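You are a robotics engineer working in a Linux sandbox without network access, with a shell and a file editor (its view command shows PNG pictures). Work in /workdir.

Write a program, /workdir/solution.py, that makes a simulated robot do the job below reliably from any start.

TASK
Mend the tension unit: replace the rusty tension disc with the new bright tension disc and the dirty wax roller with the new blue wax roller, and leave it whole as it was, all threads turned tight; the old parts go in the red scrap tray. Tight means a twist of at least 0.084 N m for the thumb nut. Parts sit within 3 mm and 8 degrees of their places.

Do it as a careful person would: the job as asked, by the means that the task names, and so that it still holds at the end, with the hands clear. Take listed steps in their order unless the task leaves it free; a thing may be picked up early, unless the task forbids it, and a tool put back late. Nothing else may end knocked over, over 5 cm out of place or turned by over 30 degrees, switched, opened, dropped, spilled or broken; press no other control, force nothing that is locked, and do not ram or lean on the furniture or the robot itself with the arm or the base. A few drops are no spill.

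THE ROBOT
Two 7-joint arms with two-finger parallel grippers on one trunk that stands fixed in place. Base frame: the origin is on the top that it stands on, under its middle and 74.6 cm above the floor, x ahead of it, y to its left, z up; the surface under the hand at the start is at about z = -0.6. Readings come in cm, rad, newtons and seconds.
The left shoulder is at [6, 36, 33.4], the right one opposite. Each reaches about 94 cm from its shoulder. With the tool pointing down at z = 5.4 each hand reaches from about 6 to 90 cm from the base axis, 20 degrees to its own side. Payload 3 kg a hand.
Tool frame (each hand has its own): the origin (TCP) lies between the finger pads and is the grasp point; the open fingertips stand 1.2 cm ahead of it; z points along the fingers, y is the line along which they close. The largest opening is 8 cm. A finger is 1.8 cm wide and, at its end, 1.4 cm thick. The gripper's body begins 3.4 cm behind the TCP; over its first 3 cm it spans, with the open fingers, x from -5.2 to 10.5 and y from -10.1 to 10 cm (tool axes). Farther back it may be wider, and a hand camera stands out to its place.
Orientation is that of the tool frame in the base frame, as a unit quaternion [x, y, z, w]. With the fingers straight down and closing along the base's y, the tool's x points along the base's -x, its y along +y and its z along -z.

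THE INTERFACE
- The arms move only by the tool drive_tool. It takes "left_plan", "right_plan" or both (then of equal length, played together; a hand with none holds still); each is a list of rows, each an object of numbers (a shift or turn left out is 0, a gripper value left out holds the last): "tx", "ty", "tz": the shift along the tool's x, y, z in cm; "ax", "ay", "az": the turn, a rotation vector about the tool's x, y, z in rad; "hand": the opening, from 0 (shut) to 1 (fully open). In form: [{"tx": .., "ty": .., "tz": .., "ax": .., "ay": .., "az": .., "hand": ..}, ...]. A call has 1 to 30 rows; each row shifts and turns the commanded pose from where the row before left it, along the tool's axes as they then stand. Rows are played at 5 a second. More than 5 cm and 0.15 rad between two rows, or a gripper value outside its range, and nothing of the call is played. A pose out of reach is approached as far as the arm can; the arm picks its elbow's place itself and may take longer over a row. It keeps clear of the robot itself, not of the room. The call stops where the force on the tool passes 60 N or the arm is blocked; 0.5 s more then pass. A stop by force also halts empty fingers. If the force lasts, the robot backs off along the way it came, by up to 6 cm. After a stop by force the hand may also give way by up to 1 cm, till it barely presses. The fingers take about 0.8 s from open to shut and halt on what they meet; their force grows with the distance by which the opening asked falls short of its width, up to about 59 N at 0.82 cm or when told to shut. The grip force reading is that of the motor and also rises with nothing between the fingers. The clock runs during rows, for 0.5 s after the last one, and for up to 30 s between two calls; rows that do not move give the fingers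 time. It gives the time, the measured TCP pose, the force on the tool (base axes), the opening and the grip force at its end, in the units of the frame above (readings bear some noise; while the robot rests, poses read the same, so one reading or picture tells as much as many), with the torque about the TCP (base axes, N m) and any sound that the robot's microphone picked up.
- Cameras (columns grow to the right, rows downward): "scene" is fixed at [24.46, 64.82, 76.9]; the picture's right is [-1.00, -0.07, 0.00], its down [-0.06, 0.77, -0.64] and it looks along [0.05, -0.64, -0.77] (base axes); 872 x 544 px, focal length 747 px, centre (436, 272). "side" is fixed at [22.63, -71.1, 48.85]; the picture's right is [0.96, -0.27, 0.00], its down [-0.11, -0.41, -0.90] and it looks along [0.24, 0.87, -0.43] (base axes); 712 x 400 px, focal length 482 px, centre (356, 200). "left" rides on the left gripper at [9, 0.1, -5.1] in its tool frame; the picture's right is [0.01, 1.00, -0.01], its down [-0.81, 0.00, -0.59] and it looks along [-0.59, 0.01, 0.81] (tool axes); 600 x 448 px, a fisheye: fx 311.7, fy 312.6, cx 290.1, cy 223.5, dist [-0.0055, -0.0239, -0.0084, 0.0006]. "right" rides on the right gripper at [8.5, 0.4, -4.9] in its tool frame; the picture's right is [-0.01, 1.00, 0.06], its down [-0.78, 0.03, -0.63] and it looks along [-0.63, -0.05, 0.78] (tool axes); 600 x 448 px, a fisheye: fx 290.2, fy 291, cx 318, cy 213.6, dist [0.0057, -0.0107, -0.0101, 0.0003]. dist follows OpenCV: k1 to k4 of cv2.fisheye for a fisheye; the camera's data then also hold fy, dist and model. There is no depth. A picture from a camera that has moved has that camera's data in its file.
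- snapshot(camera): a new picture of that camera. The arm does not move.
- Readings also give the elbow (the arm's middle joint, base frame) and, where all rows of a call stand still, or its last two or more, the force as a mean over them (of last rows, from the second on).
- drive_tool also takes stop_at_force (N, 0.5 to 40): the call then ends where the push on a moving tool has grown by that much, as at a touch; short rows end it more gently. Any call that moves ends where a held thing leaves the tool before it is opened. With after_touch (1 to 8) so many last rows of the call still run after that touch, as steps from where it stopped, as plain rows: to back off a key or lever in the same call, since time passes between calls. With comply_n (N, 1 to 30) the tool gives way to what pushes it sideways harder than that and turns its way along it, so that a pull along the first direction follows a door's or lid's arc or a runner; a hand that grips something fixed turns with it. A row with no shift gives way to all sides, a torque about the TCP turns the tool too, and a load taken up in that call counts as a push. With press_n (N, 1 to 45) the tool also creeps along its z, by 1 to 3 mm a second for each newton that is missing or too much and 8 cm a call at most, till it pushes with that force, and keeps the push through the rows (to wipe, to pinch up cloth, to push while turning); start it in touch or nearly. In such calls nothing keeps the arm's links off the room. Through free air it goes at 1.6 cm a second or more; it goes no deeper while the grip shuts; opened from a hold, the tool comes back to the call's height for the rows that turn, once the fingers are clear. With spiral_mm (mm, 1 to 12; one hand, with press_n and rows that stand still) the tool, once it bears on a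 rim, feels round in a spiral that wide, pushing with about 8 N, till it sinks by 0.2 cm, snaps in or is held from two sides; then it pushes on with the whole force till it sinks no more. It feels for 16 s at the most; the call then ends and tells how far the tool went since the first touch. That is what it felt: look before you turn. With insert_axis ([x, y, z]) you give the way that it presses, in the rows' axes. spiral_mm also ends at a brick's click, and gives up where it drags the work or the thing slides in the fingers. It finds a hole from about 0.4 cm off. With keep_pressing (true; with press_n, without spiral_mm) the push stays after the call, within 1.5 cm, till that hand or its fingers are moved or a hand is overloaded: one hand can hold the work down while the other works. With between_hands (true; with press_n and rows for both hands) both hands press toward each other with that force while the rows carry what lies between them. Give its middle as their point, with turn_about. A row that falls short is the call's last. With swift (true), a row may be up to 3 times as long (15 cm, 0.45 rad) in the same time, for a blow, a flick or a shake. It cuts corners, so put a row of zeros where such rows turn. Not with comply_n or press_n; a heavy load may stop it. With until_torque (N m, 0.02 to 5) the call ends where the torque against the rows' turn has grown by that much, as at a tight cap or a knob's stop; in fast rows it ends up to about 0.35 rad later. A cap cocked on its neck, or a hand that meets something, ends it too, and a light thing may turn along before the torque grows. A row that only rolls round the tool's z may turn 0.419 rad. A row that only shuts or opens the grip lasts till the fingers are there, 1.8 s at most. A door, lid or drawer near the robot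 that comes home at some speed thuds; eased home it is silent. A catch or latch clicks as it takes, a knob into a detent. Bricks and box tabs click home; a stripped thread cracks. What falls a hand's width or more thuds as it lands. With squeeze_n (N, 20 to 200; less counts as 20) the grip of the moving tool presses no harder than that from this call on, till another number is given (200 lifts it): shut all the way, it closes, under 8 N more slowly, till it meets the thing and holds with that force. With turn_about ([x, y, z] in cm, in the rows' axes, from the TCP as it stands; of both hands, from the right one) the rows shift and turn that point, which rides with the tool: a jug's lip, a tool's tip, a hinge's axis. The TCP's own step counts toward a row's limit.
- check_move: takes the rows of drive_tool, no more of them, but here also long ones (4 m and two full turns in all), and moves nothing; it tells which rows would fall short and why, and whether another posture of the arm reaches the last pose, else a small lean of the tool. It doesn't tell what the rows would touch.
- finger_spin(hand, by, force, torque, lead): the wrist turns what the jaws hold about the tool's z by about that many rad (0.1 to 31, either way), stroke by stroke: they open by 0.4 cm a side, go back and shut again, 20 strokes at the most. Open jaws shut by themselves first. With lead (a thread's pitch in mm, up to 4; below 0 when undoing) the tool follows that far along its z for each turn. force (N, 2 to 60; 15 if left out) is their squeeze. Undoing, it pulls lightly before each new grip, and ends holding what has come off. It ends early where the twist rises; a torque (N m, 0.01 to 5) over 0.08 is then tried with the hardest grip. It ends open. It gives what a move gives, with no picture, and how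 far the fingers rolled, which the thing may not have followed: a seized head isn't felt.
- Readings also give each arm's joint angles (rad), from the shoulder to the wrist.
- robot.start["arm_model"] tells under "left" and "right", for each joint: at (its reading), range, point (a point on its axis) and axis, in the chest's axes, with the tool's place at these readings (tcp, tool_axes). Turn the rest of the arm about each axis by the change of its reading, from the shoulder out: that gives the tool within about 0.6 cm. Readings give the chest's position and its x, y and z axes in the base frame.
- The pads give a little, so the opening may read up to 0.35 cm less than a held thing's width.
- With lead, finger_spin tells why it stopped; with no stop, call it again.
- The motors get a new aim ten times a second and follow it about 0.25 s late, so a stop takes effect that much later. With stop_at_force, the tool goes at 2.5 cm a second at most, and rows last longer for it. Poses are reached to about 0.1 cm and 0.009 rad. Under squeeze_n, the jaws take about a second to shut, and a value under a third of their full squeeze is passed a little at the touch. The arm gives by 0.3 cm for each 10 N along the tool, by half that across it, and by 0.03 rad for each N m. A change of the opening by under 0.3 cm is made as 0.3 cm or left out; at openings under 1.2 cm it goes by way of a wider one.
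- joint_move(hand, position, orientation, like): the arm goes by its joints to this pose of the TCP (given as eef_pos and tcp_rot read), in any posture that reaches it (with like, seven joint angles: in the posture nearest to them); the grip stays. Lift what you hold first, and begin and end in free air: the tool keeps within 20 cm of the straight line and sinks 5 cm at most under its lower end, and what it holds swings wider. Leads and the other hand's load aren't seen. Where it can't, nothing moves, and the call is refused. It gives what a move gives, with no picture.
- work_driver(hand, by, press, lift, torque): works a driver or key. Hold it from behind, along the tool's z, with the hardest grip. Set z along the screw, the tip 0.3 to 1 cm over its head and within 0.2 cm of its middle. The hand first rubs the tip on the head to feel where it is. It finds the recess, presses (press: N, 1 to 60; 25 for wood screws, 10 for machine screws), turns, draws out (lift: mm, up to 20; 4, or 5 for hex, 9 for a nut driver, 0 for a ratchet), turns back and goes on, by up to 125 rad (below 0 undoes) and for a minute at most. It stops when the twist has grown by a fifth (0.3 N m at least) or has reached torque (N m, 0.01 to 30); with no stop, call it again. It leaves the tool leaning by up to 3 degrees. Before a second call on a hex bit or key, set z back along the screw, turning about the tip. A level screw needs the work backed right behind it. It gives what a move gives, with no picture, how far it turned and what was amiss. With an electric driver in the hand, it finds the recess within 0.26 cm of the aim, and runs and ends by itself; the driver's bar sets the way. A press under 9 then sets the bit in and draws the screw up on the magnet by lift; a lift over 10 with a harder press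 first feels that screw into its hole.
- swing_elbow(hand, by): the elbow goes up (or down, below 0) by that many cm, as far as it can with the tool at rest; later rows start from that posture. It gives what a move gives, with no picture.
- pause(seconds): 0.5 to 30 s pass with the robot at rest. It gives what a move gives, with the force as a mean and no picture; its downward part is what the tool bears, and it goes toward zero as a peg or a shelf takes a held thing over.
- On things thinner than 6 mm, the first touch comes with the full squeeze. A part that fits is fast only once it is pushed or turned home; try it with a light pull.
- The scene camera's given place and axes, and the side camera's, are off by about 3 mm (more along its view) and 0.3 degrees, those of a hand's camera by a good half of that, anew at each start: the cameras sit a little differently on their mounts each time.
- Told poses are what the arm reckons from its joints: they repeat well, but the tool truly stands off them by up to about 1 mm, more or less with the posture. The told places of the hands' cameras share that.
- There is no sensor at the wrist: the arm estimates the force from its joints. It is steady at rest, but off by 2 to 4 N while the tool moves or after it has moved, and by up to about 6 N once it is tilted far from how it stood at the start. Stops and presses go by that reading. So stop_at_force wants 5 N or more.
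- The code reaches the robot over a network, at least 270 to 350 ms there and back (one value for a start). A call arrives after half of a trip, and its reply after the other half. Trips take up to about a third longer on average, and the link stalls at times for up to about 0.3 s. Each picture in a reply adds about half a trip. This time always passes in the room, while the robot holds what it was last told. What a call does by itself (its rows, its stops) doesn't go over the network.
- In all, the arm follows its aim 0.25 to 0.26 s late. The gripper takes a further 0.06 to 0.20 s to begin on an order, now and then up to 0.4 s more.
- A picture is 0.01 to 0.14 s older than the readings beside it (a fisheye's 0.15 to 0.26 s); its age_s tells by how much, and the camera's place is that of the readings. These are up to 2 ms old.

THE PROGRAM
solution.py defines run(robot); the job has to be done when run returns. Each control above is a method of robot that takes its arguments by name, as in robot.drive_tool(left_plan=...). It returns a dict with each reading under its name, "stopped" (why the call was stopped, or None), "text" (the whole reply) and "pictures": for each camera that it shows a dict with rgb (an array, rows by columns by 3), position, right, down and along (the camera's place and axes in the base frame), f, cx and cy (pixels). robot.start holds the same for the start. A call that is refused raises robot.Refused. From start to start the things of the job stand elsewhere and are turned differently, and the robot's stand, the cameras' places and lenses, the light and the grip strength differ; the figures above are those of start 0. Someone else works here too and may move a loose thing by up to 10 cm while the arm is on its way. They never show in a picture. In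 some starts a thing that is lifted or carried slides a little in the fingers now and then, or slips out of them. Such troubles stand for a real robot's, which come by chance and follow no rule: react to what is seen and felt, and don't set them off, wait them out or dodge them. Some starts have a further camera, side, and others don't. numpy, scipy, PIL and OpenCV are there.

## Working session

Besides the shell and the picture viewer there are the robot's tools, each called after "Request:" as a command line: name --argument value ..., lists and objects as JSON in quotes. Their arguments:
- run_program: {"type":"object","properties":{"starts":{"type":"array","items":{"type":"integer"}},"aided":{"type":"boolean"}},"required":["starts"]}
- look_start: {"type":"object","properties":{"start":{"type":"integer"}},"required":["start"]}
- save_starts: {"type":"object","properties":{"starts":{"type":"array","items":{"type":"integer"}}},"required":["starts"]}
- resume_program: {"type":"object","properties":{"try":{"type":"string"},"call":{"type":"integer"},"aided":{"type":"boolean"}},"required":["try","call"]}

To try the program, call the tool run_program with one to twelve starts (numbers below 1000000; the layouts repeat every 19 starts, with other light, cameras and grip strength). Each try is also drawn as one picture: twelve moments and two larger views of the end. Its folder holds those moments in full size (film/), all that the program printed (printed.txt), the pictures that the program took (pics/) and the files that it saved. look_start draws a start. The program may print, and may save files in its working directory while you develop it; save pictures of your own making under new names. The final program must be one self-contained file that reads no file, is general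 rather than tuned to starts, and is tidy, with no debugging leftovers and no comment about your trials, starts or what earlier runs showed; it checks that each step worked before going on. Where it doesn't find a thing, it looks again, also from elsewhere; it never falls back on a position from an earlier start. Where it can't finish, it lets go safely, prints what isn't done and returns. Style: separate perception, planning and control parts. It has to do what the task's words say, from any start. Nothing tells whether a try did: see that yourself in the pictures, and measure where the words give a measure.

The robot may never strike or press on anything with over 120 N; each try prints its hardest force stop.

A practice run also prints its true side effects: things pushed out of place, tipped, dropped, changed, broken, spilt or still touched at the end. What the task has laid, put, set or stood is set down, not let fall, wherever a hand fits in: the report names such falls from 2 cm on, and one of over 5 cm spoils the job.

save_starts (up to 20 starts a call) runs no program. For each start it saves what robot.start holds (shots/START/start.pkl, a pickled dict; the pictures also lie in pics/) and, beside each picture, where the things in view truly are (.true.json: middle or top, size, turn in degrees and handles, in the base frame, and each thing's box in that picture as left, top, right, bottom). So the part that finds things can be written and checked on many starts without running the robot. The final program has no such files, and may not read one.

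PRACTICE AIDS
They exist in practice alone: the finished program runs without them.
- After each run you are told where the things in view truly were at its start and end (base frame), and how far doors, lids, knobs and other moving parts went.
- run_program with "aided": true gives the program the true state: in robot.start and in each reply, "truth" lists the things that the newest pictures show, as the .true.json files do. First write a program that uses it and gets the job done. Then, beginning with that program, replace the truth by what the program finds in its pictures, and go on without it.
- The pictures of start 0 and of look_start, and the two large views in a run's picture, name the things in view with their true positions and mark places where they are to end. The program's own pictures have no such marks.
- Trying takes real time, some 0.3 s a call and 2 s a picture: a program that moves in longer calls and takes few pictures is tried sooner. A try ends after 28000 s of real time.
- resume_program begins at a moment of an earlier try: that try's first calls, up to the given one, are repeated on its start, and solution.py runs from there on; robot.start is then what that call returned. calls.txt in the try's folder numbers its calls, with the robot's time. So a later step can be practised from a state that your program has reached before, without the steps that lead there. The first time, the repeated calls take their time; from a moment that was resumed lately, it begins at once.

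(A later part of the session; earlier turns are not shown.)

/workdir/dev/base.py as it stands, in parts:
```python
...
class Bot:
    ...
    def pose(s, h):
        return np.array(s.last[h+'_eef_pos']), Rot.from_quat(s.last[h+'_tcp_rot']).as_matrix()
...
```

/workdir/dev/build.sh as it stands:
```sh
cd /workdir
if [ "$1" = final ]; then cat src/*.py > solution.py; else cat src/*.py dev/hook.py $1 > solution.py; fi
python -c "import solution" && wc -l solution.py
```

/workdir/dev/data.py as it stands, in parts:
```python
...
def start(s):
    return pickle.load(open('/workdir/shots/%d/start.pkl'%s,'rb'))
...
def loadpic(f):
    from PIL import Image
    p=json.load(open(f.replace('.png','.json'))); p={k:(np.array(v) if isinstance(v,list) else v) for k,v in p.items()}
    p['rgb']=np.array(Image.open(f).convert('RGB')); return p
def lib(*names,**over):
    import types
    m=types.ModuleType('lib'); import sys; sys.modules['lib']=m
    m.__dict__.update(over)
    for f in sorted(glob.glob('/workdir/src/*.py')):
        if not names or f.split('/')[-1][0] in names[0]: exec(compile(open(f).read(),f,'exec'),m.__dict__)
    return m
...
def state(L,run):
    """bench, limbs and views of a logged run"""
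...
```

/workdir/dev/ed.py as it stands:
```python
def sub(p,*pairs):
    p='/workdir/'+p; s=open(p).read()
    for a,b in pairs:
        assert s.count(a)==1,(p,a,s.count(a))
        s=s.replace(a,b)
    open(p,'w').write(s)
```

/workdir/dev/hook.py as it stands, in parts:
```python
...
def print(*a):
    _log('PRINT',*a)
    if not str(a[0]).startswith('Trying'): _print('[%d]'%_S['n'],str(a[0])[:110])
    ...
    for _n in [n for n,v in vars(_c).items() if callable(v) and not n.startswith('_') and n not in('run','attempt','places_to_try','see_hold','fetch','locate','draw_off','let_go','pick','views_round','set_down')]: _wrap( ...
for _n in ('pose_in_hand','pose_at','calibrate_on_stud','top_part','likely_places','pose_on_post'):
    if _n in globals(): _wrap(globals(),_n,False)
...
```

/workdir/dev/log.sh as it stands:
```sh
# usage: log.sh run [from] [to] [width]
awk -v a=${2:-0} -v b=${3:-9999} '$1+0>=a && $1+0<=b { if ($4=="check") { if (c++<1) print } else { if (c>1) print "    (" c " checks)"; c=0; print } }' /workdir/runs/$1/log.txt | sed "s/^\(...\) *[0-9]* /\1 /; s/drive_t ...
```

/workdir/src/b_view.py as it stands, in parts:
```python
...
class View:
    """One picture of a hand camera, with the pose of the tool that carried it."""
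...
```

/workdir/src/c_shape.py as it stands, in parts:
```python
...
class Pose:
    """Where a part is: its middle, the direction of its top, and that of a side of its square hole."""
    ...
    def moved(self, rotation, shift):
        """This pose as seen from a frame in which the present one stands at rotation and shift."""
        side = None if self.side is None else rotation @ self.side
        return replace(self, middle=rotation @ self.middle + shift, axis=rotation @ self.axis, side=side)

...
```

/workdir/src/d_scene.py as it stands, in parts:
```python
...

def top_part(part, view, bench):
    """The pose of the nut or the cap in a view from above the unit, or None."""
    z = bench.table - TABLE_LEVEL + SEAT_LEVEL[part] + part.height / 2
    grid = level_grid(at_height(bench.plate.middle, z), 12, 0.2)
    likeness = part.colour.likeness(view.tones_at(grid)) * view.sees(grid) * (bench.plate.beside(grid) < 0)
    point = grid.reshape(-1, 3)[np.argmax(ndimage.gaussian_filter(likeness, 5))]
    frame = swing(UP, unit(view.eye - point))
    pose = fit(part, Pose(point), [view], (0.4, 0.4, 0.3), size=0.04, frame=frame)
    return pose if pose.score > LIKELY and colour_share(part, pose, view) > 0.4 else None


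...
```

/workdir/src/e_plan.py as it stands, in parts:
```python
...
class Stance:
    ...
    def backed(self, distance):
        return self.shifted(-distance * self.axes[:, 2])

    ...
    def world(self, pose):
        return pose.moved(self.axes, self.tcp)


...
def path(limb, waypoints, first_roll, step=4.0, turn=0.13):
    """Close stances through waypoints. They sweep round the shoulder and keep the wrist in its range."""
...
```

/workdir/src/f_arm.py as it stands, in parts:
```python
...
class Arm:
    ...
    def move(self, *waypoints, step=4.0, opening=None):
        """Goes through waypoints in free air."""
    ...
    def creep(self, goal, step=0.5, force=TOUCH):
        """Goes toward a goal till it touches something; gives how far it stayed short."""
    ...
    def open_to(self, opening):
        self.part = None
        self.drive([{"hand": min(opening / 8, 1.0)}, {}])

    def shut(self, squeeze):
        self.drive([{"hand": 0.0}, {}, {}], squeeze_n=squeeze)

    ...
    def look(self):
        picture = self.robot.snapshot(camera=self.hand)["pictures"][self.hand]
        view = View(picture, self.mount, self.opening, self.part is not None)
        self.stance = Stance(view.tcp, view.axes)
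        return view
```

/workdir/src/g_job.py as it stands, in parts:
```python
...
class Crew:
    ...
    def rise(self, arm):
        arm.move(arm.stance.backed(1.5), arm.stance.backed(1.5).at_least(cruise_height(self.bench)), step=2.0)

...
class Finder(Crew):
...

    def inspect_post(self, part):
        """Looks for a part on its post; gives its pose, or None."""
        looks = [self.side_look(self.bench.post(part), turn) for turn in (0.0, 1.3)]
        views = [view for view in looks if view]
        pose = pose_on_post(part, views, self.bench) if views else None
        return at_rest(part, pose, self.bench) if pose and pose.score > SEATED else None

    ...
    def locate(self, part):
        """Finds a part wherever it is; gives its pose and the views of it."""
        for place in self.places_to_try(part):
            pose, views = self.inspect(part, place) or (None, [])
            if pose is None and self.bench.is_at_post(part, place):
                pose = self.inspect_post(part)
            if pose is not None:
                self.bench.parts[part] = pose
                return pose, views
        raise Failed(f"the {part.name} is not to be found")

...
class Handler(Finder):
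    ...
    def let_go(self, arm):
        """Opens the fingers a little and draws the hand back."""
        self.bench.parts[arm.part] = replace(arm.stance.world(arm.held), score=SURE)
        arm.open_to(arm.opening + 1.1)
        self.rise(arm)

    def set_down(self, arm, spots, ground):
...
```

```bash
cd /workdir; cat > solution.py <<'E'
import numpy as np
def run(robot):
    def show(tag):
        r=robot.snapshot(camera='left')
        t=[t for t in r.get('truth') or [] if isinstance(t,dict) and t['name']=='retaining cap']
        print(tag,t[0]['centre'] if t else None,t[0]['tilt'] if t else None,last[0]['left_eef_pos'],last[0]['left_gripper_width'],last[0]['left_wrist_force'],last[0]['stopped'])
    last=[None]
    def d(rows,**k): last[0]=robot.drive_tool(left_plan=rows,**k)
    d([{'hand':0},{},{}],squeeze_n=20); print(last[0]['left_grasp_force'],last[0]['left_gripper_width'])
    d([{'hand':3.9/8},{}]); show('opened'); d([{'tz':-0.7},{'tz':-0.7},{}]); show('opened+up')
    for k in range(3):
        d([{'tz':0.2}]*7,stop_at_force=6); d([{'hand':0},{},{}],squeeze_n=20); d([{'hand':3.9/8},{}]); show('regrip')
        d([{'tz':-0.7},{'tz':-0.7},{}]); show('up')
E
```

```text
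(no output)
```

Request:
resume_program --try "029_start35" --call 192 --aided true

```text
start 35: the program ran to its end; ended at 471 s after 23 calls; force stops 0; side effects: the hand isn't clear of tu cap; picture: runs/031_start35/film.png
truly, at the start (base frame, cm): bed disc middle [36.9, 10.9, 4.5], turned -86.0 degrees; bright tension disc middle [40.5, 37.3, 1.6], turned -12.0 degrees; tension weight middle [36.9, 10.9, 6.0], turned -86.0 degrees; blue wax roller middle [27.3, 14.9, 0.7], turned -157.0 degrees; thumb nut middle [36.9, 10.9, 8.1], turned -86.0 degrees; retaining cap middle [37.5, 1.2, 6.7], turned -86.0 degrees; rusty tension disc middle [36.9, 10.9, 5.3], turned -86.0 degrees; dirty wax roller middle [37.5, 1.2, 4.9], turned -86.0 degrees; scrap top [39.0, -22.9, 0.3], turned -91.0 degrees; leaflet middle [59.2, 11.3, 12.9], turned -90.0 degrees; red scrap tray middle [39.0, -22.9, 1.4], turned -91.0 degrees
truly, at the end (base frame, cm): bed disc middle [36.9, 10.9, 4.5], turned -86.0 degrees; bright tension disc middle [27.0, 1.9, 0.4], turned 152.0 degrees; tension weight middle [36.9, 10.9, 6.0], turned -86.0 degrees; blue wax roller middle [27.3, 14.9, 0.7], turned -157.0 degrees; thumb nut middle [36.9, 10.9, 8.1], turned -86.0 degrees; retaining cap middle [27.5, -7.8, 0.6], turned -71.0 degrees; rusty tension disc middle [36.9, 10.9, 5.3], turned -86.0 degrees; dirty wax roller middle [37.5, 1.2, 4.9], turned -86.0 degrees; scrap top [39.0, -22.9, 0.3], turned -91.0 degrees; red scrap tray middle [39.0, -22.9, 1.4], turned -91.0 degrees; leaflet middle [59.2, 11.3, 12.9], turned -90.0 degrees
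20.6 2.83
opened [27.1, -8.1, 0.9] 4 [27.49, -7.85, 1.23] 3.94 [-0.1, 0.3, 0.7] None
opened+up [27.0, -8.1, 2.2] 4 [27.44, -7.83, 2.6] 3.94 [-0.8, 0.7, 0.8] None
regrip [27.1, -8.1, 0.8] 3 [27.45, -7.91, 1.22] 3.86 [0.2, 0.9, 1.0] None
up [27.1, -8.1, 2.3] 3 [27.43, -7.86, 2.66] 3.86 [0.4, 0.9, 0.5] None
regrip [27.1, -8.1, 0.8] 2 [27.48, -7.89, 1.22] 3.86 [1.0, 1.2, 1.5] None
up [27.1, -8.0, 2.2] 2 [27.44, -7.83, 2.62] 3.86 [-0.1, 2.8, -0.3] None
regrip [27.5, -7.8, 0.6] 0 [27.48, -7.89, 1.21] 3.94 [-0.1, 0.2, 1.0] None
up [27.5, -7.8, 0.6] 0 [27.43, -7.86, 2.6] 3.94 [-0.1, 1.2, -0.5] None
```

```bash
cd /workdir; sh dev/log.sh 029_start27 178 194 150; echo ...; sh dev/log.sh 029_start27 257 305 170 | grep -v " \. [rl] "
```

```text
178 = in_hand retaining cap was [-0.01 0. 0.7 ] now P([-0.33 0.01 0.91] ax[-0.02 -0. 1. ] q0.68 e34) TRUE [-0.08 -0.01 0.65] t90
180 . l {28} [33.41 7.71 31.81] F [-2.8 3.9 0.4] Tz 0.43 w 4.91 q7 [-0.2 -0.5 0.5 3. 1.9 1.6 -2.5] 
181 . l {2} [33.31 4.42 31.96] F [-2.6 4.1 1.9] Tz 0.39 w 4.91 q7 [-0.1 -0.4 0.6 2.9 2. 1.5 -2.5] 
183 . l {12 saf: 10} [32.96 0.88 32.52] F [-2.8 4.5 -1.3] Tz 0.39 w 4.91 q7 [-0.1 -0.4 0.6 2.9 2.1 1.5 -2.5] 
184 . l {3 squeeze_n: 70} [32.99 0.91 32.51] F [-1.8 4.8 -0.9] Tz 0.38 w 2.9 q7 [-0.1 -0.4 0.6 2.9 2.1 1.5 -2.5] 
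185 . r {2} [32.9 0.04 32.03] F [1.3 -2.0 0.2] Tz -0.12 w 4.9 q7 [-1.1 1.7 1.3 2.6 -2.2 -0. 1.9] 
186 . l {6} [33.04 10.96 32.4] F [-2.8 2.1 -0.1] Tz 0.3 w 2.9 q7 [-0.2 -0.5 0.4 3. 1.8 1.7 -2.5] 
186 > lay_aside left
187 = in_hand retaining cap was [0.05 0. 0.6 ] now P([ 0.32 -0.03 0.38] ax[-0.05 -0.02 -1. ] q0.76 e28) TRUE [ 0.53 -0.02 0.23] t90
188 . r {17} [37.89 -7.72 32.69] F [0.9 -2.4 -0.6] Tz -0.06 w 4.9 q7 [-1.1 0.9 1.3 2.5 -2. -0.6 2.1] 
189 . joint_move r {position: [37.89 -7.719999999999999 36.0] like: [0.286 0.305 0.075 1.772 -0.026 1.065 0.368] orientation: [-0.35483414246120437 0.
189 PRINT Trying again: the right hand did not get where it was sent.
189 > install_cap
189 > thread_on retaining cap
189 > lay_aside left
190 = in_hand retaining cap was [ 0.32 -0.03 0.38] now P([ 0.35 -0.03 0.37] ax[-0.05 -0.02 -1. ] q0.77 e28) TRUE [ 0.53 -0.03 0.23] t90
191 . r {14} [35.94 -45.02 35.99] F [1.8 0.8 0.0] Tz -0.09 w 4.9 q7 [ 0.1 -0.8 -0.3 2.7 -0.3 1.3 -0. ] 
193 . l {23} [26.27 5.57 12.69] F [2.0 0.3 -0.4] Tz 0.12 w 2.9 q7 [-0.3 -0.7 1.6 2.8 1.2 0.8 -0.6] 
194 = in_hand retaining cap was [ 0.35 -0.03 0.37] now P([ 0.33 -0.03 0.38] ax[-0.06 0.01 -1. ] q0.77 e28) TRUE [0.48 0.03 0.2 ] t3
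...
257 PRINT Trying step side
257 > inspect blue wax roller [25.99 5.81 0.2 ]
261 = pose_at blue wax roller P([25.77 5.97 0.37] ax[-0.02 0.02 1. ] q0.82 e47) TRUE [25.8 6.0 0.5] t0 y47.0 @261
264 = pose_at blue wax roller P([25.77 5.96 0.44] ax[0.01 0.02 1. ] q0.77 e55) TRUE [25.8 6.0 0.5] t0 y47.0 @264
264 = inspect (P([25.77 5.96 0.43] ax[0. 0. 1.] q0.77 e55),(V261,V264)) TRUE [25.8 6.0 0.5] t0 y47.0 @264
265 > reach_for right blue wax roller S([25.45 6.28 1.01] yaw2.36 z[ 0.48 -0.48])
270 = reach_for P([25.8 5.99 0.43] ax[0. 0. 1.] q0.76 e50) TRUE [25.8 6.0 0.5] t0 y47.0 @270
270 > take right blue wax roller
273 = in_hand blue wax roller was [-0.04 0. 0.95] now P([-0.19 0.01 0.97] ax[ 0.7 -0.02 -0.72] q0.74 e40) TRUE [-0.06 -0.03 0.95] t0
278 PRINT Trying step remove
278 > remove blue wax roller
278 > inspect blue wax roller [25.87 5.68 4.29]
281 = pose_at blue wax roller P([25.58 5.36 2.08] ax[0.71 0.7 0.02] q0.66 e50) TRUE [25.6 5.4 1.9] t90 y-46.0 @281
284 = pose_at blue wax roller P([25.6 5.37 1.81] ax[0.71 0.7 0.01] q0.63 e47) TRUE [25.6 5.4 1.9] t90 y-46.0 @284
284 = inspect (P([25.6 5.37 1.81] ax[0.71 0.7 0.01] q0.63 e47),(V281,V284)) TRUE [25.6 5.4 1.9] t90 y-46.0 @284
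285 > reach_for right blue wax roller S([25.7 5.48 2.45] yaw0.78 z[-0.17 -0.17])
290 = reach_for P([25.6 5.36 1.83] ax[0.71 0.7 0.01] q0.68 e52) TRUE [25.6 5.4 1.9] t90 y-46.0 @290
290 > take right blue wax roller
292 > lay_aside right
293 = in_hand blue wax roller was [ 0.02 -0. 0.64] now P([-0.09 0.01 0.67] ax[-0.97 -0. -0.25] q0.64 e47) TRUE [-0.07 -0.04 0.63] t90
296 = in_hand blue wax roller was [-0.09 0.01 0.67] now P([-0.12 0. 0.7 ] ax[-0.97 -0.01 -0.24] q0.68 e51) TRUE [ 0.03 -0.02 0.63] t130
302 PRINT Trying step remove
302 > remove retaining cap
303 > reach_for right retaining cap S([36.96 5.76 7.38] yaw1.05 z[0. 0.])
```

```bash
cd /workdir; cat dev/ed.py; cat > /tmp/e.py <<'E'
import sys; sys.path.insert(0,'dev')
from ed import sub
sub('src/d_scene.py',('''def top_part(part, view, bench):''','''def pose_on_finger(part, held, view):
    """The likeliest pose of a part that was let go, if it were to cling to one of the open fingers."""
    slack = view.opening / 2 - part.radius * held.scale
    starts = [replace(held, middle=held.middle + [0, side * slack, 0], side=None) for side in (-1, 1)]
    poses = [fit(part, start.moved(view.axes, view.tcp), [view], 0.12, 0.05) for start in starts]
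    return max(poses, key=lambda pose: pose.score)


def top_part(part, view, bench):'''))
sub('src/g_job.py',('''        """Opens the fingers a little and draws the hand back."""
        self.bench.parts[arm.part] = replace(arm.stance.world(arm.held), score=SURE)
        arm.open_to(arm.opening + 1.1)
        self.rise(arm)
''','''        """Opens the fingers a little and draws the hand back; a part that clings to them is put down again."""
        part, down, opening = arm.part, arm.stance, arm.opening + 1.1
        self.bench.parts[part] = replace(down.world(arm.held), score=SURE)
        for _ in range(8):
            arm.open_to(opening)
            arm.move(down.backed(2.5), step=1.5)
            if pose_on_finger(part, arm.held, arm.look()).score < SURE:
                break
            arm.creep(down, 0.2)
            arm.shut(20)
        else:
            arm.open_to(opening)
        self.rise(arm)
'''))
sub('dev/hook.py',("'likely_places','pose_on_post')","'likely_places','pose_on_post','pose_on_finger')"))
E
python /tmp/e.py
cat > /tmp/a.py <<'E'
import sys; sys.path.insert(0,'dev')
from data import *
L=lib()
b,limbs,V=state(L,'029_start27')
print([r['truth']['blue wax roller'] for r in V.rec if 'blue wax roller' in r['truth']][-1])
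b,limbs,V=state(L,'029_start35')
held=L.Pose(np.array([0.11,0.06,0.5]),np.array([0,0,-1.]),scale=b.scale)
print([round(L.pose_on_finger(L.CAP,held,V[n]).score,2) for n in (204,206,215,218,221,224,227,230,233,236,239)])
m=V[204].mount
for run in ('030_start35','031_start35'):
    print([(f[-12:-9],round(L.pose_on_finger(L.CAP,held,L.View(loadpic(f),m,3.88)).score,2)) for f in sorted(glob.glob('runs/%s/pics/*left.png'%run))[-8:]])
E
python /tmp/a.py
```

```text
def sub(p,*pairs):
    p='/workdir/'+p; s=open(p).read()
    for a,b in pairs:
        assert s.count(a)==1,(p,a,s.count(a))
        s=s.replace(a,b)
    open(p,'w').write(s)
{'name': 'blue wax roller', 'centre': [25.0, 4.0, 0.5], 'size': [4.4, 4.4, 1.6], 'yaw': -25.0, 'tilt': 180, 'foot_top_z': [-0.3, 1.3], 'n': 326}
[0.83, 0.84, 0.83, 0.83, 0.82, 0.81, 0.79, 0.77, 0.84, 0.11, 0.19]
[('235', 0.81), ('237', 0.85), ('239', 0.82), ('242', 0.85), ('244', 0.81), ('248', 0.4), ('251', 0.18)]
[('236', 0.85), ('238', 0.81), ('242', 0.84), ('244', 0.8), ('248', 0.84), ('251', 0.82), ('255', 0.4), ('257', 0.22)]
```

```bash
cd /workdir; grep -h "= pose_on_post" runs/01[5678]_start*/log.txt | sed 's/.*pose_on_post \(.*\) P(.* q\([0-9.]*\) e\([-0-9]*\)).*/\1 \2/' | sort | awk '{k=$1" "$2; s[k]=s[k]" "$NF} END{for(k in s) print k":"s[k]}'; cat dev/sum.py
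```

```text
blue wax: 0.61 0.63 0.65 0.65 0.66 0.67 0.72 0.72 0.74 0.74 0.74 0.76
retaining cap: 0.72 0.74 0.74 0.75 0.76 0.77 0.79 0.80 0.81 0.81 0.84 0.85 0.85 0.85 0.85 0.86 0.86 0.86 0.86 0.86 0.86
thumb nut: 0.54 0.57 0.60 0.60 0.63 0.63 0.63 0.64 0.64 0.64 0.64 0.65 0.66 0.67 0.68 0.68
tension weight: 0.47 0.47 0.48 0.48 0.48 0.48 0.49 0.49 0.49 0.50 0.51 0.51 0.51 0.51 0.52 0.52 0.53 0.54 0.54 0.54 0.60
rusty tension: 0.00 0.00 0.00 0.00
bright tension: 0.56 0.57 0.57 0.58 0.58 0.58 0.58 0.58 0.59 0.59 0.59 0.60 0.60 0.63 0.63 0.64 0.64
"""usage: sum.py run-prefix : per start the prints and sounds"""
import sys,glob,re
for d in sorted(glob.glob('/workdir/runs/%s*'%sys.argv[1]),key=lambda d:int(d.split('start')[-1])):
    try: L=open(d+'/log.txt').read().splitlines()
    except: continue
    M={}
    for l in L:
        t=None
        if 'PRINT' in l: t=l.split('PRINT')[1][:90].replace('Trying again: the','').replace('tension ','').strip()
        m=re.search(r"'heard': '([^']*)'",l)
        if m and m.group(1) not in ('pop','snap'): t='heard '+m.group(1)
        if 'passed its limit' in l: t='FORCE STOP'
        if 'Error' in l: t=l[:200]
        if t: M.setdefault(t,[]).append(l.split()[0])
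    print('==',d.split('/')[-1],'L%d'%(int(d.split('start')[-1])%19),' | '.join(','.join(v)+' '+k for k,v in M.items()))
```

```bash
cd /workdir; cat > /tmp/e.py <<'E'
import sys; sys.path.insert(0,'dev')
from ed import sub
sub('src/g_job.py',('''    def inspect_post(self, part):
        """Looks for a part on its post; gives its pose, or None."""''','''    def inspect_post(self, part, least=SEATED):
        """Looks for a part on its post; gives its pose if that has some least score, or None."""'''),
('pose and pose.score > SEATED else','pose and pose.score > least else'),
('''                pose = self.inspect_post(part)
''','''                pose = self.inspect_post(part, SURE if part is NEW_DISC else SEATED)    # the bed disc is bright too
'''))
E
python /tmp/e.py; sh dev/build.sh
```

```text
1797 solution.py
```

Request:
run_program --starts '[30,34,29,21,23,39,40,41,42,43]' --aided true

```text
start 30: the program ran to its end; ended at 1017 s after 325 calls; force stops 0; side effects: none; picture: runs/032_start30/film.png
truly, at the start (base frame, cm): bed disc middle [31.1, 18.7, 4.2], turned -91.0 degrees; bright tension disc middle [21.3, 24.2, 0.2], turned 24.0 degrees; tension weight middle [31.1, 18.7, 5.8], turned -91.0 degrees; blue wax roller middle [31.7, 39.8, 1.6], turned -9.0 degrees; thumb nut middle [31.1, 18.7, 7.9], turned -91.0 degrees; retaining cap middle [30.9, 9.1, 6.5], turned -91.0 degrees; rusty tension disc middle [31.1, 18.7, 5.1], turned -91.0 degrees; dirty wax roller middle [30.9, 9.1, 4.7], turned -91.0 degrees; scrap top [31.0, -17.3, 0.1], turned -109.0 degrees; leaflet middle [57.3, 15.5, 13.8], turned -103.0 degrees
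truly, at the end (base frame, cm): bed disc middle [31.1, 18.7, 4.2], turned -91.0 degrees; bright tension disc middle [31.1, 18.7, 5.1], turned 70.0 degrees; tension weight middle [31.1, 18.6, 5.8], turned -96.0 degrees; blue wax roller middle [31.7, 39.8, 1.6], turned -9.0 degrees; thumb nut middle [31.1, 18.7, 7.9], turned 160.0 degrees; retaining cap middle [19.8, 1.1, 0.3], turned -91.0 degrees; rusty tension disc middle [31.9, -14.6, 0.5], turned -153.0 degrees; dirty wax roller middle [19.9, 14.0, 0.4], turned -76.0 degrees; scrap top [31.0, -17.3, 0.1], turned -109.0 degrees
[312] Stopped, as there is no room to put the dirty wax roller down. Not done: scrap the dirty roller; fit the new r

start 34: the program ran to its end; ended at 1106 s after 368 calls; force stops 0; side effects: none; picture: runs/032_start34/film.png
truly, at the start (base frame, cm): bed disc middle [28.0, 17.2, 4.5], turned -86.0 degrees; bright tension disc middle [37.4, 22.3, 0.3], turned -129.0 degrees; tension weight middle [28.0, 17.2, 6.1], turned -86.0 degrees; blue wax roller middle [25.7, 41.3, 1.8], turned -142.0 degrees; thumb nut middle [28.0, 17.2, 8.2], turned -86.0 degrees; retaining cap middle [28.6, 7.4, 6.8], turned -86.0 degrees; rusty tension disc middle [28.0, 17.2, 5.3], turned -86.0 degrees; dirty wax roller middle [28.6, 7.4, 4.9], turned -86.0 degrees; scrap top [33.2, -16.0, 0.2], turned -95.0 degrees; leaflet middle [57.9, 13.1, 13.6], turned -81.0 degrees; red scrap tray middle [33.2, -16.0, 1.3], turned -95.0 degrees
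truly, at the end (base frame, cm): bed disc middle [27.9, 17.3, 4.5], turned -90.0 degrees; bright tension disc middle [27.9, 17.3, 5.3], turned 151.0 degrees; tension weight middle [27.9, 17.2, 6.1], turned -89.0 degrees; blue wax roller middle [28.6, 7.5, 4.9], turned 95.0 degrees; thumb nut middle [28.0, 17.2, 8.2], turned -142.0 degrees; retaining cap middle [28.6, 7.4, 6.8], turned -85.0 degrees; rusty tension disc middle [33.4, -13.3, 0.7], turned -119.0 degrees; dirty wax roller middle [32.9, -18.9, 1.0], turned -102.0 degrees; scrap top [33.2, -16.0, 0.2], turned -95.0 degrees
[367] The tension unit is mended.

start 29: the program ran to its end; ended at 1086 s after 370 calls; force stops 0; side effects: none; picture: runs/032_start29/film.png
truly, at the start (base frame, cm): bed disc middle [25.9, 17.3, 3.7], turned -85.0 degrees; bright tension disc middle [42.1, 49.7, -0.4], turned -161.0 degrees; tension weight middle [25.9, 17.3, 5.2], turned -85.0 degrees; blue wax roller middle [35.4, 39.4, -0.1], turned 175.0 degrees; thumb nut middle [25.9, 17.3, 7.2], turned -85.0 degrees; retaining cap middle [26.8, 7.9, 5.8], turned -85.0 degrees; rusty tension disc middle [25.9, 17.3, 4.5], turned -85.0 degrees; dirty wax roller middle [26.8, 7.9, 4.1], turned -85.0 degrees; scrap top [28.5, -15.7, -0.4], turned -86.0 degrees; leaflet middle [55.4, 14.3, 12.1], turned -80.0 degrees; red scrap tray middle [28.5, -15.7, 0.6], turned -86.0 degrees
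truly, at the end (base frame, cm): bed disc middle [26.0, 17.2, 3.7], turned -88.0 degrees; bright tension disc middle [26.0, 17.2, 4.5], turned -132.0 degrees; tension weight middle [25.9, 17.3, 5.2], turned -86.0 degrees; blue wax roller middle [35.4, 39.4, -0.1], turned 175.0 degrees; thumb nut middle [25.9, 17.3, 7.2], turned 119.0 degrees; retaining cap middle [16.7, 2.9, -0.2], turned -100.0 degrees; rusty tension disc middle [28.4, -12.8, 0.0], turned -69.0 degrees; dirty wax roller middle [15.7, 11.8, -0.1], turned -100.0 degrees; scrap top [28.5, -15.7, -0.4], turned -86.0 degrees
[357] Stopped, as there is no room to put the dirty wax roller down. Not done: scrap the dirty roller; fit the new r

start 21: the program ran to its end; ended at 959 s after 340 calls; force stops 0; side effects: none; picture: runs/032_start21/film.png
truly, at the start (base frame, cm): bed disc middle [34.4, 9.9, 4.5], turned -92.0 degrees; bright tension disc middle [50.8, 34.9, 0.4], turned 107.0 degrees; tension weight middle [34.4, 9.9, 6.1], turned -92.0 degrees; blue wax roller middle [28.0, 5.6, 0.7], turned -132.0 degrees; thumb nut middle [34.4, 9.9, 8.2], turned -92.0 degrees; retaining cap middle [34.1, 0.0, 6.8], turned -92.0 degrees; rusty tension disc middle [34.4, 9.9, 5.4], turned -92.0 degrees; dirty wax roller middle [34.1, 0.0, 5.0], turned -92.0 degrees; scrap top [32.8, -24.7, 0.2], turned -86.0 degrees; leaflet middle [60.0, -8.3, 14.1], turned -84.0 degrees; red scrap tray middle [32.8, -24.7, 1.3], turned -86.0 degrees
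truly, at the end (base frame, cm): bed disc middle [34.4, 9.9, 4.5], turned -92.0 degrees; bright tension disc middle [34.4, 9.9, 5.4], turned 76.0 degrees; tension weight middle [34.4, 9.9, 6.1], turned -92.0 degrees; blue wax roller middle [28.0, 5.6, 0.7], turned -132.0 degrees; thumb nut middle [34.4, 9.9, 8.2], turned 164.0 degrees; retaining cap middle [22.0, -6.2, 0.6], turned -52.0 degrees; rusty tension disc middle [32.5, -20.6, 0.7], turned -47.0 degrees; dirty wax roller middle [19.1, 1.9, 0.7], turned -62.0 degrees; scrap top [32.8, -24.7, 0.2], turned -86.0 degrees; red scrap tray middle [32.8, -24.7, 1.3], turned -86.0 degrees
[327] Stopped, as there is no room to put the dirty wax roller down. Not done: scrap the dirty roller; fit the new r

start 23: the program ran to its end; ended at 1073 s after 394 calls; force stops 0; side effects: none; picture: runs/032_start23/film.png
truly, at the start (base frame, cm): bed disc middle [36.4, 18.9, 4.0], turned -97.0 degrees; bright tension disc middle [41.6, 50.1, 1.0], turned -149.0 degrees; tension weight middle [36.4, 18.9, 5.6], turned -97.0 degrees; blue wax roller middle [42.8, 21.1, 0.1], turned 70.0 degrees; thumb nut middle [36.4, 18.9, 7.8], turned -97.0 degrees; retaining cap middle [35.3, 8.9, 6.3], turned -97.0 degrees; rusty tension disc middle [36.4, 18.9, 4.9], turned -97.0 degrees; dirty wax roller middle [35.3, 8.9, 4.5], turned -97.0 degrees; scrap top [36.3, -14.8, -0.3], turned -105.0 degrees; leaflet middle [60.4, 20.1, 12.5], turned -93.0 degrees; red scrap tray middle [36.3, -14.8, 0.9], turned -105.0 degrees
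truly, at the end (base frame, cm): bed disc middle [36.4, 18.8, 4.0], turned -97.0 degrees; bright tension disc middle [36.5, 18.8, 4.9], turned 180.0 degrees; tension weight middle [36.4, 18.8, 5.6], turned -102.0 degrees; blue wax roller middle [35.3, 8.9, 4.5], turned -7.0 degrees; thumb nut middle [36.4, 18.9, 7.8], turned 170.0 degrees; retaining cap middle [35.3, 8.9, 6.3], turned -97.0 degrees; rusty tension disc middle [37.1, -12.0, 0.2], turned -112.0 degrees; dirty wax roller middle [35.5, -17.5, 0.5], turned -111.0 degrees; scrap top [36.3, -14.8, -0.3], turned -105.0 degrees
[393] The tension unit is mended.

start 39: the program ran to its end; ended at 1084 s after 405 calls; force stops 0; side effects: none; picture: runs/032_start39/film.png
truly, at the start (base frame, cm): bed disc middle [38.3, 23.3, 4.6], turned -91.0 degrees; bright tension disc middle [43.5, 51.9, 1.6], turned 39.0 degrees; tension weight middle [38.3, 23.3, 6.1], turned -91.0 degrees; blue wax roller middle [49.0, 31.4, 0.7], turned -109.0 degrees; thumb nut middle [38.3, 23.3, 8.3], turned -91.0 degrees; retaining cap middle [38.2, 13.6, 6.8], turned -91.0 degrees; rusty tension disc middle [38.3, 23.3, 5.4], turned -91.0 degrees; dirty wax roller middle [38.2, 13.6, 5.0], turned -91.0 degrees; scrap top [40.8, -10.7, 0.4], turned -84.0 degrees; red scrap tray middle [40.8, -10.7, 1.5], turned -84.0 degrees; leaflet middle [67.7, 27.4, 14.2], turned -84.0 degrees
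truly, at the end (base frame, cm): bed disc middle [38.3, 23.3, 4.6], turned -106.0 degrees; bright tension disc middle [38.3, 23.4, 5.4], turned -51.0 degrees; tension weight middle [38.3, 23.3, 6.1], turned -95.0 degrees; blue wax roller middle [38.2, 13.5, 5.0], turned -91.0 degrees; thumb nut middle [38.3, 23.3, 8.3], turned 98.0 degrees; retaining cap middle [38.2, 13.6, 6.8], turned -92.0 degrees; rusty tension disc middle [40.5, -7.9, 0.8], turned -105.0 degrees; dirty wax roller middle [41.2, -13.5, 1.1], turned -90.0 degrees; scrap top [40.8, -10.7, 0.4], turned -84.0 degrees
[404] The tension unit is mended.

start 40: the program ran to its end; ended at 955 s after 316 calls; force stops 0; side effects: none; picture: runs/032_start40/film.png
truly, at the start (base frame, cm): bed disc middle [34.4, 9.9, 4.5], turned -92.0 degrees; bright tension disc middle [50.8, 34.9, 0.4], turned 107.0 degrees; tension weight middle [34.4, 9.9, 6.1], turned -92.0 degrees; blue wax roller middle [28.0, 5.6, 0.7], turned -132.0 degrees; thumb nut middle [34.4, 9.9, 8.2], turned -92.0 degrees; retaining cap middle [34.1, 0.0, 6.8], turned -92.0 degrees; rusty tension disc middle [34.4, 9.9, 5.4], turned -92.0 degrees; dirty wax roller middle [34.1, 0.0, 5.0], turned -92.0 degrees; scrap top [32.8, -24.7, 0.2], turned -86.0 degrees; leaflet middle [60.0, -8.3, 14.1], turned -84.0 degrees; red scrap tray middle [32.8, -24.7, 1.3], turned -86.0 degrees
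truly, at the end (base frame, cm): bed disc middle [34.4, 9.9, 4.5], turned -92.0 degrees; bright tension disc middle [34.4, 9.9, 5.4], turned 30.0 degrees; tension weight middle [34.4, 9.9, 6.1], turned -92.0 degrees; blue wax roller middle [28.0, 5.6, 0.7], turned -132.0 degrees; thumb nut middle [34.4, 9.9, 8.2], turned 155.0 degrees; retaining cap middle [22.0, -6.0, 0.6], turned -77.0 degrees; rusty tension disc middle [32.5, -20.5, 0.7], turned -77.0 degrees; dirty wax roller middle [19.1, 2.0, 0.7], turned -63.0 degrees; scrap top [32.8, -24.7, 0.2], turned -86.0 degrees; red scrap tray middle [32.8, -24.7, 1.3], turned -86.0 degrees
[303] Stopped, as there is no room to put the dirty wax roller down. Not done: scrap the dirty roller; fit the new r

start 41: the program ran to its end; ended at 766 s after 248 calls; force stops 0; side effects: none; picture: runs/032_start41/film.png
truly, at the start (base frame, cm): bed disc middle [36.0, 13.1, 4.1], turned -91.0 degrees; bright tension disc middle [17.5, 26.6, 0.2], turned -59.0 degrees; tension weight middle [36.0, 13.1, 5.6], turned -91.0 degrees; blue wax roller middle [46.5, 8.3, 0.5], turned -151.0 degrees; thumb nut middle [36.0, 13.1, 7.6], turned -91.0 degrees; retaining cap middle [35.8, 3.9, 6.3], turned -91.0 degrees; rusty tension disc middle [36.0, 13.1, 4.9], turned -91.0 degrees; dirty wax roller middle [35.8, 3.9, 4.6], turned -91.0 degrees; scrap top [36.4, -20.0, 0.2], turned -79.0 degrees; leaflet middle [63.4, 1.4, 12.7], turned -91.0 degrees; red scrap tray middle [36.4, -20.0, 1.4], turned -79.0 degrees
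truly, at the end (base frame, cm): bed disc middle [36.0, 13.1, 4.1], turned -92.0 degrees; bright tension disc middle [31.2, 11.2, 1.7], turned 49.0 degrees; tension weight middle [26.1, 22.9, 0.7], turned -46.0 degrees; blue wax roller middle [46.5, 8.3, 0.5], turned -151.0 degrees; thumb nut middle [24.9, 13.1, 0.3], turned 60.0 degrees; retaining cap middle [35.8, 3.9, 6.3], turned -91.0 degrees; rusty tension disc middle [36.0, -17.3, 0.6], turned -77.0 degrees; dirty wax roller middle [35.8, 3.9, 4.6], turned -91.0 degrees; scrap top [36.5, -20.0, 0.2], turned -80.0 degrees; red scrap tray middle [36.5, -20.0, 1.4], turned -80.0 degrees
[247] Stopped, as the bright tension disc is not to be found. Not done: fit the new disc; put the weight back; screw

start 42: the program ran to its end; ended at 1061 s after 366 calls; force stops 0; side effects: none; picture: runs/032_start42/film.png
truly, at the start (base frame, cm): bed disc middle [36.4, 18.9, 4.0], turned -97.0 degrees; bright tension disc middle [41.6, 50.1, 1.0], turned -149.0 degrees; tension weight middle [36.4, 18.9, 5.6], turned -97.0 degrees; blue wax roller middle [42.8, 21.1, 0.1], turned 70.0 degrees; thumb nut middle [36.4, 18.9, 7.8], turned -97.0 degrees; retaining cap middle [35.3, 8.9, 6.3], turned -97.0 degrees; rusty tension disc middle [36.4, 18.9, 4.9], turned -97.0 degrees; dirty wax roller middle [35.3, 8.9, 4.5], turned -97.0 degrees; scrap top [36.3, -14.8, -0.3], turned -105.0 degrees; leaflet middle [60.4, 20.1, 12.5], turned -93.0 degrees; red scrap tray middle [36.3, -14.8, 0.9], turned -105.0 degrees
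truly, at the end (base frame, cm): bed disc middle [36.4, 18.9, 4.0], turned -97.0 degrees; bright tension disc middle [36.4, 18.9, 4.9], turned 180.0 degrees; tension weight middle [36.4, 18.8, 5.6], turned -98.0 degrees; blue wax roller middle [35.3, 9.0, 4.5], turned 172.0 degrees; thumb nut middle [36.4, 18.9, 7.8], turned 172.0 degrees; retaining cap middle [35.3, 8.9, 6.3], turned -82.0 degrees; rusty tension disc middle [37.2, -12.0, 0.2], turned -112.0 degrees; dirty wax roller middle [35.6, -17.5, 0.5], turned -112.0 degrees; scrap top [36.3, -14.8, -0.3], turned -105.0 degrees
[365] The tension unit is mended.

start 43: the program ran to its end; ended at 1425 s after 569 calls; force stops 0; side effects: none; picture: runs/032_start43/film.png
truly, at the start (base frame, cm): bed disc middle [34.9, 16.1, 3.6], turned -89.0 degrees; bright tension disc middle [33.6, 31.0, 0.4], turned 47.0 degrees; tension weight middle [34.9, 16.1, 5.2], turned -89.0 degrees; blue wax roller middle [46.3, 40.3, -0.2], turned 166.0 degrees; thumb nut middle [34.9, 16.1, 7.3], turned -89.0 degrees; retaining cap middle [35.1, 6.5, 5.9], turned -89.0 degrees; rusty tension disc middle [34.9, 16.1, 4.5], turned -89.0 degrees; dirty wax roller middle [35.1, 6.5, 4.1], turned -89.0 degrees; scrap top [38.2, -19.3, -0.5], turned -76.0 degrees; leaflet middle [61.7, 4.8, 13.3], turned -77.0 degrees; red scrap tray middle [38.2, -19.3, 0.5], turned -76.0 degrees
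truly, at the end (base frame, cm): 
[568] The tension unit is mended.
```

```bash
cd /workdir; python dev/sum.py 032; sh dev/log.sh 032_start40 288 304 170; grep -h "= pose_on_finger" runs/032_start*/log.txt | sed 's/.*pose_on_finger \(.*\) P(.* q\([0-9.]*\) e\([-0-9]*\)).*/\1 \2/' | sort | awk '{k=$1" "$2; s[k]=s[k]" "$NF} END{for(k in s) print k":"s[k]}'
```

```text
== 032_start21 L2 253 retaining cap slipped out of the fingers. | 291,295,299,303,307,311,315,319,323,327 re is no room to put the dirty wax roller down. | 327 Stopped, as there is no room to put the dirty wax roller down. Not done: scrap the dirty
== 032_start23 L4 393 The unit is mended.
== 032_start29 L10 72 heard thud | 86 fingers did not close on the rusty disc. | 164 bright disc is no longer where it was. | 321,325,329,333,337,341,345,349,353,357 re is no room to put the dirty wax roller down. | 357 Stopped, as there is no room to put the dirty wax roller down. Not done: scrap the dirty
== 032_start30 L11 75 weight met something on the way down. | 94 fingers did not close on the rusty disc. | 276,280,284,288,292,296,300,304,308,312 re is no room to put the dirty wax roller down. | 312 Stopped, as there is no room to put the dirty wax roller down. Not done: scrap the dirty
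== 032_start34 L15 367 The unit is mended.
== 032_start39 L1 115 bright disc is no longer where it was. | 404 The unit is mended.
== 032_start40 L2 267,271,275,279,283,287,291,295,299,303 re is no room to put the dirty wax roller down. | 303 Stopped, as there is no room to put the dirty wax roller down. Not done: scrap the dirty
== 032_start41 L3 143 bright disc does not sit in its place. | 247 Stopped, as the bright disc is not to be found. Not done: fit the new disc; put t
== 032_start42 L4 365 The unit is mended.
== 032_start43 L5 213 thumb nut did not get tight. | 276 thumb nut does not sit in its place. | 308,341,370 thumb nut did not go on its post as it was held. | 568 The unit is mended.
289 . r {3} [35.79 -23.1 20.8] F [-0.4 -2.8 2.2] Tz -0.34 w 4.27 q7 -0.031 
291 = in_hand dirty wax roller was [-0.03 0.01 0.61] now P([-0.03 0.01 0.61] ax[-0.02 -0. -1. ] q0.70 e53) TRUE [-0.04 -0.06 0.66] t26
291 PRINT Trying again: there is no room to put the dirty wax roller down.
291 > scrap dirty wax roller
291 > see_tray
293 . r {3} [35.79 -23.1 20.8] F [-0.5 -2.8 2.2] Tz -0.35 w 4.27 q7 -0.031 
295 = in_hand dirty wax roller was [-0.03 0.01 0.61] now P([-0.03 0.01 0.61] ax[-0.02 -0. -1. ] q0.70 e53) TRUE [-0.04 -0.06 0.66] t26
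295 PRINT Trying again: there is no room to put the dirty wax roller down.
295 > scrap dirty wax roller
295 > see_tray
297 . r {3} [35.83 -23.03 20.82] F [-0.6 -3.2 2.0] Tz -0.29 w 4.27 q7 -0.035 
299 = in_hand dirty wax roller was [-0.03 0.01 0.61] now P([-0.03 0.01 0.61] ax[-0.02 -0. -1. ] q0.71 e54) TRUE [-0.01 -0.02 0.68] t26
299 PRINT Trying again: there is no room to put the dirty wax roller down.
299 > scrap dirty wax roller
299 > see_tray
301 . r {3} [35.77 -23.12 20.76] F [-0.9 -2.9 1.9] Tz -0.27 w 4.27 q7 -0.031 
303 = in_hand dirty wax roller was [-0.03 0.01 0.61] now P([-0.02 0.01 0.61] ax[-0.02 -0. -1. ] q0.71 e54) TRUE [-0.03 -0.06 0.65] t26
303 PRINT Trying again: there is no room to put the dirty wax roller down.
303 PRINT Stopped as there is no room to put the dirty wax roller down. Not done: scrap the dirty roller; fit the new roller; press the cap back on; check that the rusty 
303 > clear_hand right
303 > lay_aside right
304 = in_hand dirty wax roller was [-0.02 0.01 0.61] now P([-0.03 0.01 0.61] ax[-0.02 -0. -1. ] q0.71 e54) TRUE [-0.03 -0.06 0.65] t26
blue wax: 0.13 0.14 0.15 0.16 0.19 0.19 0.19 0.20 0.22
retaining cap: 0.16 0.17 0.17 0.18 0.18 0.18 0.20 0.21 0.21 0.22 0.22 0.23 0.23 0.26
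thumb nut: 0.13 0.14 0.15 0.15 0.16 0.16 0.16 0.18 0.20 0.20 0.20 0.20 0.22 0.60
tension weight: 0.11 0.11 0.13 0.16 0.17 0.17 0.18 0.18 0.18 0.18 0.19 0.19 0.20 0.22 0.23 0.25 0.25 0.25 0.28
rusty tension: 0.13 0.13 0.15 0.15 0.16 0.17 0.17 0.18 0.21 0.21
bright tension: 0.09 0.11 0.12 0.12 0.13 0.14 0.14 0.15 0.15 0.16 0.16 0.16 0.17 0.18 0.19 0.19
dirty wax: 0.16 0.16 0.20 0.21 0.22 0.24 0.25 0.25 0.28
```

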